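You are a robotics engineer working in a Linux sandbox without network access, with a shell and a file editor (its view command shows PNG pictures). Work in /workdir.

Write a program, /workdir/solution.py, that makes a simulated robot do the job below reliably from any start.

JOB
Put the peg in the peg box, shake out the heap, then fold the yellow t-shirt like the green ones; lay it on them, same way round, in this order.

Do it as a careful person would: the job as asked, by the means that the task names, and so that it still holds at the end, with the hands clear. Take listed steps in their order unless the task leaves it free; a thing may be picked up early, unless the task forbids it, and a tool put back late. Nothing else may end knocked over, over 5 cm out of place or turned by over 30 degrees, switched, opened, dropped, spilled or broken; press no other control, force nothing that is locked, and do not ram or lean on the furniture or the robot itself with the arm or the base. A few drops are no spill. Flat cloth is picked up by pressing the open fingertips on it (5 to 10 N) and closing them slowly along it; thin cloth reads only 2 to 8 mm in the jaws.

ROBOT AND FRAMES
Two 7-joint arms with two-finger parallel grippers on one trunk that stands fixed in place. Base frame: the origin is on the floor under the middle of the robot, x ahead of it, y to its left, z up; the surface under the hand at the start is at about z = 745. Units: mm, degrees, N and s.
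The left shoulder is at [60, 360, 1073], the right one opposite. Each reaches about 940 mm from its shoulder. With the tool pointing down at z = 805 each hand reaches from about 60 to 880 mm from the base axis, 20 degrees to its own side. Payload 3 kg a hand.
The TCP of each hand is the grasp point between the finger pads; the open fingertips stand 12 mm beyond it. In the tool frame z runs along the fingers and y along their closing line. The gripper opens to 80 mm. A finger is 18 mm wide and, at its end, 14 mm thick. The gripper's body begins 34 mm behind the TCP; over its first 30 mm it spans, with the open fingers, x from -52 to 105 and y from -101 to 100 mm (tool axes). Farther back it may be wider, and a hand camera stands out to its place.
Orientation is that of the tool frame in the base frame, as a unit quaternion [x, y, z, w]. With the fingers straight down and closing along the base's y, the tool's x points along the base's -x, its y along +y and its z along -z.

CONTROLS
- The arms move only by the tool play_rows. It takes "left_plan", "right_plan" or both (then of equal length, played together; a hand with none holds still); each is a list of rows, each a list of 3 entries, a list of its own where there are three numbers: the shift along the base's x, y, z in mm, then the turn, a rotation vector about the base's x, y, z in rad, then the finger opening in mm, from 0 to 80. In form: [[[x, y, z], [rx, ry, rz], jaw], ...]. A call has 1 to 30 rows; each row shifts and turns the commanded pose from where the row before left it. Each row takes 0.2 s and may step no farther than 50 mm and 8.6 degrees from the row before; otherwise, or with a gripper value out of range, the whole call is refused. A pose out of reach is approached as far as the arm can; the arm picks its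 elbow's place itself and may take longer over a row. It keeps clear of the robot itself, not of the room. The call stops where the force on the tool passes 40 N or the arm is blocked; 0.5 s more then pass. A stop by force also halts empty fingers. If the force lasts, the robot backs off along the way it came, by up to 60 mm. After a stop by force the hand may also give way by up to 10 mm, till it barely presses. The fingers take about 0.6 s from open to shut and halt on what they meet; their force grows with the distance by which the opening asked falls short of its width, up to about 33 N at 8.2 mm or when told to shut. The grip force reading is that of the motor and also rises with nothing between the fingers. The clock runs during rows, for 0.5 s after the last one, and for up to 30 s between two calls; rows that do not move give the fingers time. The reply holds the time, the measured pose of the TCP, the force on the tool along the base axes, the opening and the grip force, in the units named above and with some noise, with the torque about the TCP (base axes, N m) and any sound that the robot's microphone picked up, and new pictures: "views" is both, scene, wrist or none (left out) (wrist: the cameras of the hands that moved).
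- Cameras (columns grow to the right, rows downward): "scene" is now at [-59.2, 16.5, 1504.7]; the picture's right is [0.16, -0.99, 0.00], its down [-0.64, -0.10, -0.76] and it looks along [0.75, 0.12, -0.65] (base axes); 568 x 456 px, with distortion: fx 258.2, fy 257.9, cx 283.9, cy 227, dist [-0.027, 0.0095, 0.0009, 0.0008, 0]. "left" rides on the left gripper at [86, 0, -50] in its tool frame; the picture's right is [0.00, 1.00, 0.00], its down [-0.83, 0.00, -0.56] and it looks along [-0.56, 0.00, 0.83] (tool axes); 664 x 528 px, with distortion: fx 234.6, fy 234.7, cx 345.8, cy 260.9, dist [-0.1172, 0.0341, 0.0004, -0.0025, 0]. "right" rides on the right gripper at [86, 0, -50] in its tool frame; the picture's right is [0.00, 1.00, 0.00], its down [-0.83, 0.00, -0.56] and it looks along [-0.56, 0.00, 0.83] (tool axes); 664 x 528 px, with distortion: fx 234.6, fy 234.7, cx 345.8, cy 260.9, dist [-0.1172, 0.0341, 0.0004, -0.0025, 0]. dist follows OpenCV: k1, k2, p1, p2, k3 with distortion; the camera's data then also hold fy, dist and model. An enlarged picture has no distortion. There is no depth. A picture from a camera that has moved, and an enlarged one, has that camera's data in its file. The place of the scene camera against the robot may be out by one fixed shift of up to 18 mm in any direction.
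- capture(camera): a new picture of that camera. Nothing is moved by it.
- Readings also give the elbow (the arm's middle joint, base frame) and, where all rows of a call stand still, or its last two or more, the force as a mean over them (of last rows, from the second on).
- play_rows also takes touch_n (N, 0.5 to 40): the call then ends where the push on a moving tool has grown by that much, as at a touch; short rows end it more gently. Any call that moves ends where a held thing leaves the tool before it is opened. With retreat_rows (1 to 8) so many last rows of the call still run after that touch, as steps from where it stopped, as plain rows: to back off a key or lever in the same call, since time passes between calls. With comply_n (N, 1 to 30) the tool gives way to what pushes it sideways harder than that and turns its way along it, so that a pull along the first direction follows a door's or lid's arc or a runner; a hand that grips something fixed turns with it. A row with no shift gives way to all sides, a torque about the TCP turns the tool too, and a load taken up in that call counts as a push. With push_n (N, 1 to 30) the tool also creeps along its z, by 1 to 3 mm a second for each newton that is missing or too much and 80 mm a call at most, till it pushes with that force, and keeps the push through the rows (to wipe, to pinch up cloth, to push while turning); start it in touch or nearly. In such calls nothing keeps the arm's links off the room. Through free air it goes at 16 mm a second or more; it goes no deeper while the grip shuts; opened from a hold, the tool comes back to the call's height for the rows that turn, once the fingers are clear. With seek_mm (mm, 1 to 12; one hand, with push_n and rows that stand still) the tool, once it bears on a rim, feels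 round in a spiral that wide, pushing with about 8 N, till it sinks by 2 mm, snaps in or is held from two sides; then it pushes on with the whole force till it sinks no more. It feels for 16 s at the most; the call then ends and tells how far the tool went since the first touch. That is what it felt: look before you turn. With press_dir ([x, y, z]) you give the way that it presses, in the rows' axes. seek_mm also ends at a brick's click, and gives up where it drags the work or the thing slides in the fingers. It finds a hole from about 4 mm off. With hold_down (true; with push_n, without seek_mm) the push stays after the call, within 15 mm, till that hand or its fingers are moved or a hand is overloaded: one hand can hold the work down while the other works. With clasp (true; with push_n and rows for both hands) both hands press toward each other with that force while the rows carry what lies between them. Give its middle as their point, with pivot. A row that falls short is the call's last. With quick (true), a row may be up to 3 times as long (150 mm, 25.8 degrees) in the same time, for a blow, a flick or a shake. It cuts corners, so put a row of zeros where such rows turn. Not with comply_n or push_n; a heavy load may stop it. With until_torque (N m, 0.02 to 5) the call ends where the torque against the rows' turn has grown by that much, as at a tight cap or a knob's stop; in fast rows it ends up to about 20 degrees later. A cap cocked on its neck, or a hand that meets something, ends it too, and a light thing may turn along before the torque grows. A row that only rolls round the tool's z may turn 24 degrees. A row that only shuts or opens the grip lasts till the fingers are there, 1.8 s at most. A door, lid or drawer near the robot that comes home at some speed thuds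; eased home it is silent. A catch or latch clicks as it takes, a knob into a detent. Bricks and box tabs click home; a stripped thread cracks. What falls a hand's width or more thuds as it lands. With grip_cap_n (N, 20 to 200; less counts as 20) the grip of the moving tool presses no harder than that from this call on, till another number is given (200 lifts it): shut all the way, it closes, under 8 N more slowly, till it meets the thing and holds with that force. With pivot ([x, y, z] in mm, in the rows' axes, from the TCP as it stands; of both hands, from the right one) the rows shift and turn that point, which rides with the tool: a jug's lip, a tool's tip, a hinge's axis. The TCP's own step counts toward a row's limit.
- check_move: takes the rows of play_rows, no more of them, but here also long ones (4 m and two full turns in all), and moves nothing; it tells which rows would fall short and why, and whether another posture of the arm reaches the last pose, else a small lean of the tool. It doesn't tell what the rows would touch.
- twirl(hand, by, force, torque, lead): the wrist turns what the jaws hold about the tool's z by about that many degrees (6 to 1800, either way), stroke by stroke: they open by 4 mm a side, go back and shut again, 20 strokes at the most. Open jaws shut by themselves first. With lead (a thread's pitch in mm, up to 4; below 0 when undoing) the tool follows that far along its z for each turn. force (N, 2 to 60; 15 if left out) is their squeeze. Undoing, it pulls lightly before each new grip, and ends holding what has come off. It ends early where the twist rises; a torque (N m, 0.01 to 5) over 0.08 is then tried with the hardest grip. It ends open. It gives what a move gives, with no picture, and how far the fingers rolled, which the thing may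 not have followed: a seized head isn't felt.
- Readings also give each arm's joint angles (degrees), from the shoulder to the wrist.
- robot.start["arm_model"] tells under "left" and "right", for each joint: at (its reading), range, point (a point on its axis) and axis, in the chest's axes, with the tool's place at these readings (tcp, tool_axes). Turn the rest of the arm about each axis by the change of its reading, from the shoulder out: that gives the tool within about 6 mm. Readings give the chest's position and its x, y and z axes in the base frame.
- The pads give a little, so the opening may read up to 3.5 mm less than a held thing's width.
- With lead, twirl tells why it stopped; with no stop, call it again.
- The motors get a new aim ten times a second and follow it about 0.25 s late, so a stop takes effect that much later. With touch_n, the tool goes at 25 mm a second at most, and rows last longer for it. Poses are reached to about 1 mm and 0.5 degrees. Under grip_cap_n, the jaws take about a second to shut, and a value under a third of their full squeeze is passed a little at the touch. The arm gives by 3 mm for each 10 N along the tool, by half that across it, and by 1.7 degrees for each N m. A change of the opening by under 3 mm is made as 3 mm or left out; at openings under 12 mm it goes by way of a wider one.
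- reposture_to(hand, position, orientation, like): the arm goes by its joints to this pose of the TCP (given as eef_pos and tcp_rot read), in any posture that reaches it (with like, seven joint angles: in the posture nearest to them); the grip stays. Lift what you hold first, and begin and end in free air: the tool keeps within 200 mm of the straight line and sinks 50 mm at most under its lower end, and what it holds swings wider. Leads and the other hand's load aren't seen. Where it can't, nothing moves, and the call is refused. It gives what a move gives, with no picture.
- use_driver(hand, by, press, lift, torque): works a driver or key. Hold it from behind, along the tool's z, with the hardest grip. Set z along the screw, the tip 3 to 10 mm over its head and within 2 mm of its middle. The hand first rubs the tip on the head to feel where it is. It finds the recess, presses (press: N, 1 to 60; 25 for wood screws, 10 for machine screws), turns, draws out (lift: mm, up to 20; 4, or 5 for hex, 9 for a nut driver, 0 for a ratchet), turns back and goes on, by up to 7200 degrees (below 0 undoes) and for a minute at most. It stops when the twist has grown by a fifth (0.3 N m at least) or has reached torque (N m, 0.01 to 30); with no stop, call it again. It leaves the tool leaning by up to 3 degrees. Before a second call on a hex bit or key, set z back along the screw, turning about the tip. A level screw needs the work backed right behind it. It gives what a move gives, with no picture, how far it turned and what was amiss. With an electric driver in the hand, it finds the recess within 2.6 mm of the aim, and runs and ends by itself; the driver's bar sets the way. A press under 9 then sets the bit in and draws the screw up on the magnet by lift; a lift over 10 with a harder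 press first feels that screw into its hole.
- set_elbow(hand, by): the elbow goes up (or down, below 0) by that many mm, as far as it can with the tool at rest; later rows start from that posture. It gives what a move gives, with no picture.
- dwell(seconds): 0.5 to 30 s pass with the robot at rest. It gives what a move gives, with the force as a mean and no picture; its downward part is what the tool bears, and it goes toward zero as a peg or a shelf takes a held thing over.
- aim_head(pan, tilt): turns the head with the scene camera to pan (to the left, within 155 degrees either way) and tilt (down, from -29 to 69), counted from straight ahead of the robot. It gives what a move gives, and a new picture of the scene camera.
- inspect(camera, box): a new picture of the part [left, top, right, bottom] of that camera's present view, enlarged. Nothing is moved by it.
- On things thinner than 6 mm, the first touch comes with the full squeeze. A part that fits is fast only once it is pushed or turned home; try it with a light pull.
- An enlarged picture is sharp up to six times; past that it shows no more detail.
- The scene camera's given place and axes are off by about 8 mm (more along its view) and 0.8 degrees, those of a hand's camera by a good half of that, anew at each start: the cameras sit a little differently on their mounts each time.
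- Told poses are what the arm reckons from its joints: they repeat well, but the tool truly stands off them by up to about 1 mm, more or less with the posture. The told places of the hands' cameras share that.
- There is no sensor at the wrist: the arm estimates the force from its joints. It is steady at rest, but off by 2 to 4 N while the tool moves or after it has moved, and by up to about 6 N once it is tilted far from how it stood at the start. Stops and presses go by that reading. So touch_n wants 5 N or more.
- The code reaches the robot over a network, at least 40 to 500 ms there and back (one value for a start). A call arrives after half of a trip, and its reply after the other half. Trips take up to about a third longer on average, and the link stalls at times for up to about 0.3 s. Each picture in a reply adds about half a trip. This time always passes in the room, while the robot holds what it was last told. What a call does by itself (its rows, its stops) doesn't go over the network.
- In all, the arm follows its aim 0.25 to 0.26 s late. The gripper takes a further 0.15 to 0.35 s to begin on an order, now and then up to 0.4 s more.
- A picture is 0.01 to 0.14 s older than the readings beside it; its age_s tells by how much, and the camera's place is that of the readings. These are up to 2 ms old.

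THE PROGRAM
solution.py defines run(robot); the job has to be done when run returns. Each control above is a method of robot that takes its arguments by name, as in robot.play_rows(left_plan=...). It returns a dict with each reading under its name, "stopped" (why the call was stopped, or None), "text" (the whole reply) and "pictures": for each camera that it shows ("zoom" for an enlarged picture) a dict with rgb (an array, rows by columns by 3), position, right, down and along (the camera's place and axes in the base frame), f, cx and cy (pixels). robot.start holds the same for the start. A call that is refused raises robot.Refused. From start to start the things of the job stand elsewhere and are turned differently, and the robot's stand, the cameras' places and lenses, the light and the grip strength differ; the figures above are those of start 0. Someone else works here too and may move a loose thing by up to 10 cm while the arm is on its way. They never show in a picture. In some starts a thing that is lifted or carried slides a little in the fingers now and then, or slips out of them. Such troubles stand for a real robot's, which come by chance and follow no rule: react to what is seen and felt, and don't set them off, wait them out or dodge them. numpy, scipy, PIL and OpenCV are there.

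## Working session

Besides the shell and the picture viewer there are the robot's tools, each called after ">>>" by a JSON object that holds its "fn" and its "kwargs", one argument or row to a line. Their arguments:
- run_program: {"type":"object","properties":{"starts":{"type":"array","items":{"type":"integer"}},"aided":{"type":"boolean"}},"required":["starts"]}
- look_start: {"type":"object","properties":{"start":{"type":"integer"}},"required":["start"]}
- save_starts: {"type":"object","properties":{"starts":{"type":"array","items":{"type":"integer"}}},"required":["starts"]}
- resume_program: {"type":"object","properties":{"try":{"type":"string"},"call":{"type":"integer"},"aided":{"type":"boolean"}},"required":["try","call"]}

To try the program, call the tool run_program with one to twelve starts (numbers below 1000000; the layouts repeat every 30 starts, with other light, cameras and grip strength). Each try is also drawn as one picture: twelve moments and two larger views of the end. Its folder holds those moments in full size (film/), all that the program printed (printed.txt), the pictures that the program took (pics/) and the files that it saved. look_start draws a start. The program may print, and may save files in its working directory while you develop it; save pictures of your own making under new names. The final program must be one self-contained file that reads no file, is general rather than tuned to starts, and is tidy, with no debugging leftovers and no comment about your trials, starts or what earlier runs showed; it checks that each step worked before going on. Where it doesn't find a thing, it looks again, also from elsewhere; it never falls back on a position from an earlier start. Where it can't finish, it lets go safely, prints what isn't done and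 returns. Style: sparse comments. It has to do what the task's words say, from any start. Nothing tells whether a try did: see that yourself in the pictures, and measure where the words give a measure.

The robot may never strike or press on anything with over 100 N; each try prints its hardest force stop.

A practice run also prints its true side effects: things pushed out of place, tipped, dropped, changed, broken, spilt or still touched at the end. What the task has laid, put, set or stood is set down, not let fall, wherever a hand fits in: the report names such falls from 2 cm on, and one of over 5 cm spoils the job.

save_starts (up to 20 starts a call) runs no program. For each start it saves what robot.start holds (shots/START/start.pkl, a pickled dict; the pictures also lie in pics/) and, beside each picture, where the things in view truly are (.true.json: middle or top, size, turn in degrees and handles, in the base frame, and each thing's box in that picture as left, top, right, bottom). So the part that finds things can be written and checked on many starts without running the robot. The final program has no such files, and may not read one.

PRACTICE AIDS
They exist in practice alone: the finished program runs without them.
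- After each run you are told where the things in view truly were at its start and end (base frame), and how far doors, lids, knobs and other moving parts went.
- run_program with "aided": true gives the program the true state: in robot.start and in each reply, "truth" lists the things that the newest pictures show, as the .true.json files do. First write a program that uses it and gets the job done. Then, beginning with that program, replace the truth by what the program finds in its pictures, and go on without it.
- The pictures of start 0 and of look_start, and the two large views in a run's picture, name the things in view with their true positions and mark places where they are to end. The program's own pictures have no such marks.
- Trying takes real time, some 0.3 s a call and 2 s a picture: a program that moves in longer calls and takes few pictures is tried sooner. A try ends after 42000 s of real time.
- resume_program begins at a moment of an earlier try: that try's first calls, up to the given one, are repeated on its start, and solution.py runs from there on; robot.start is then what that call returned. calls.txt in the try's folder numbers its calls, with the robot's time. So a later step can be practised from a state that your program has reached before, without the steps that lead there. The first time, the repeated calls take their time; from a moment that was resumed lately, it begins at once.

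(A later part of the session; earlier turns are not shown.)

View /workdir/out/b.png

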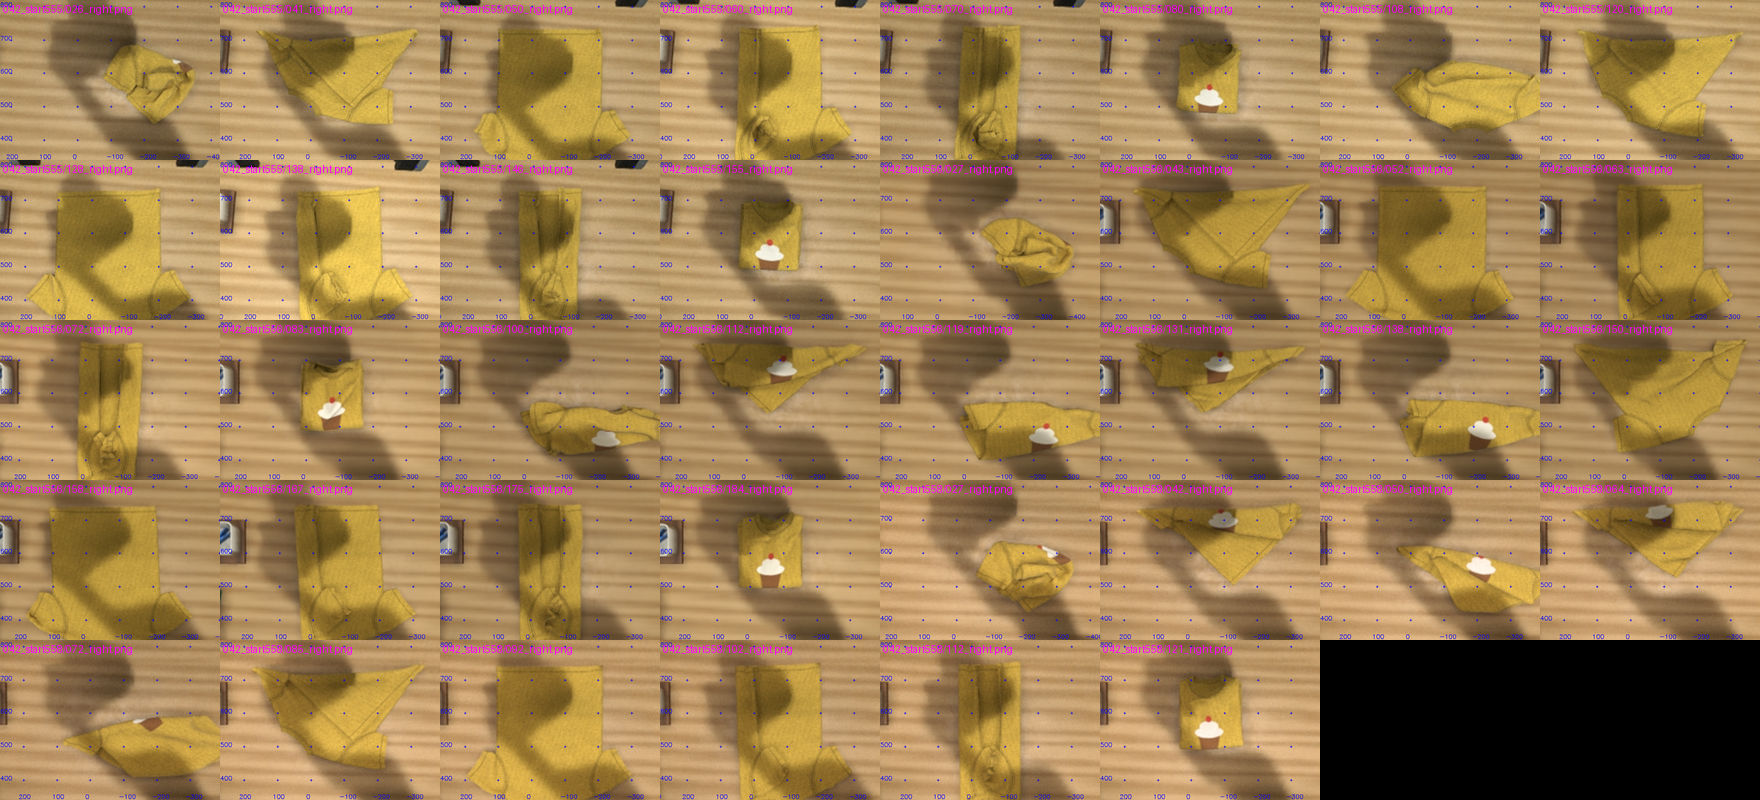

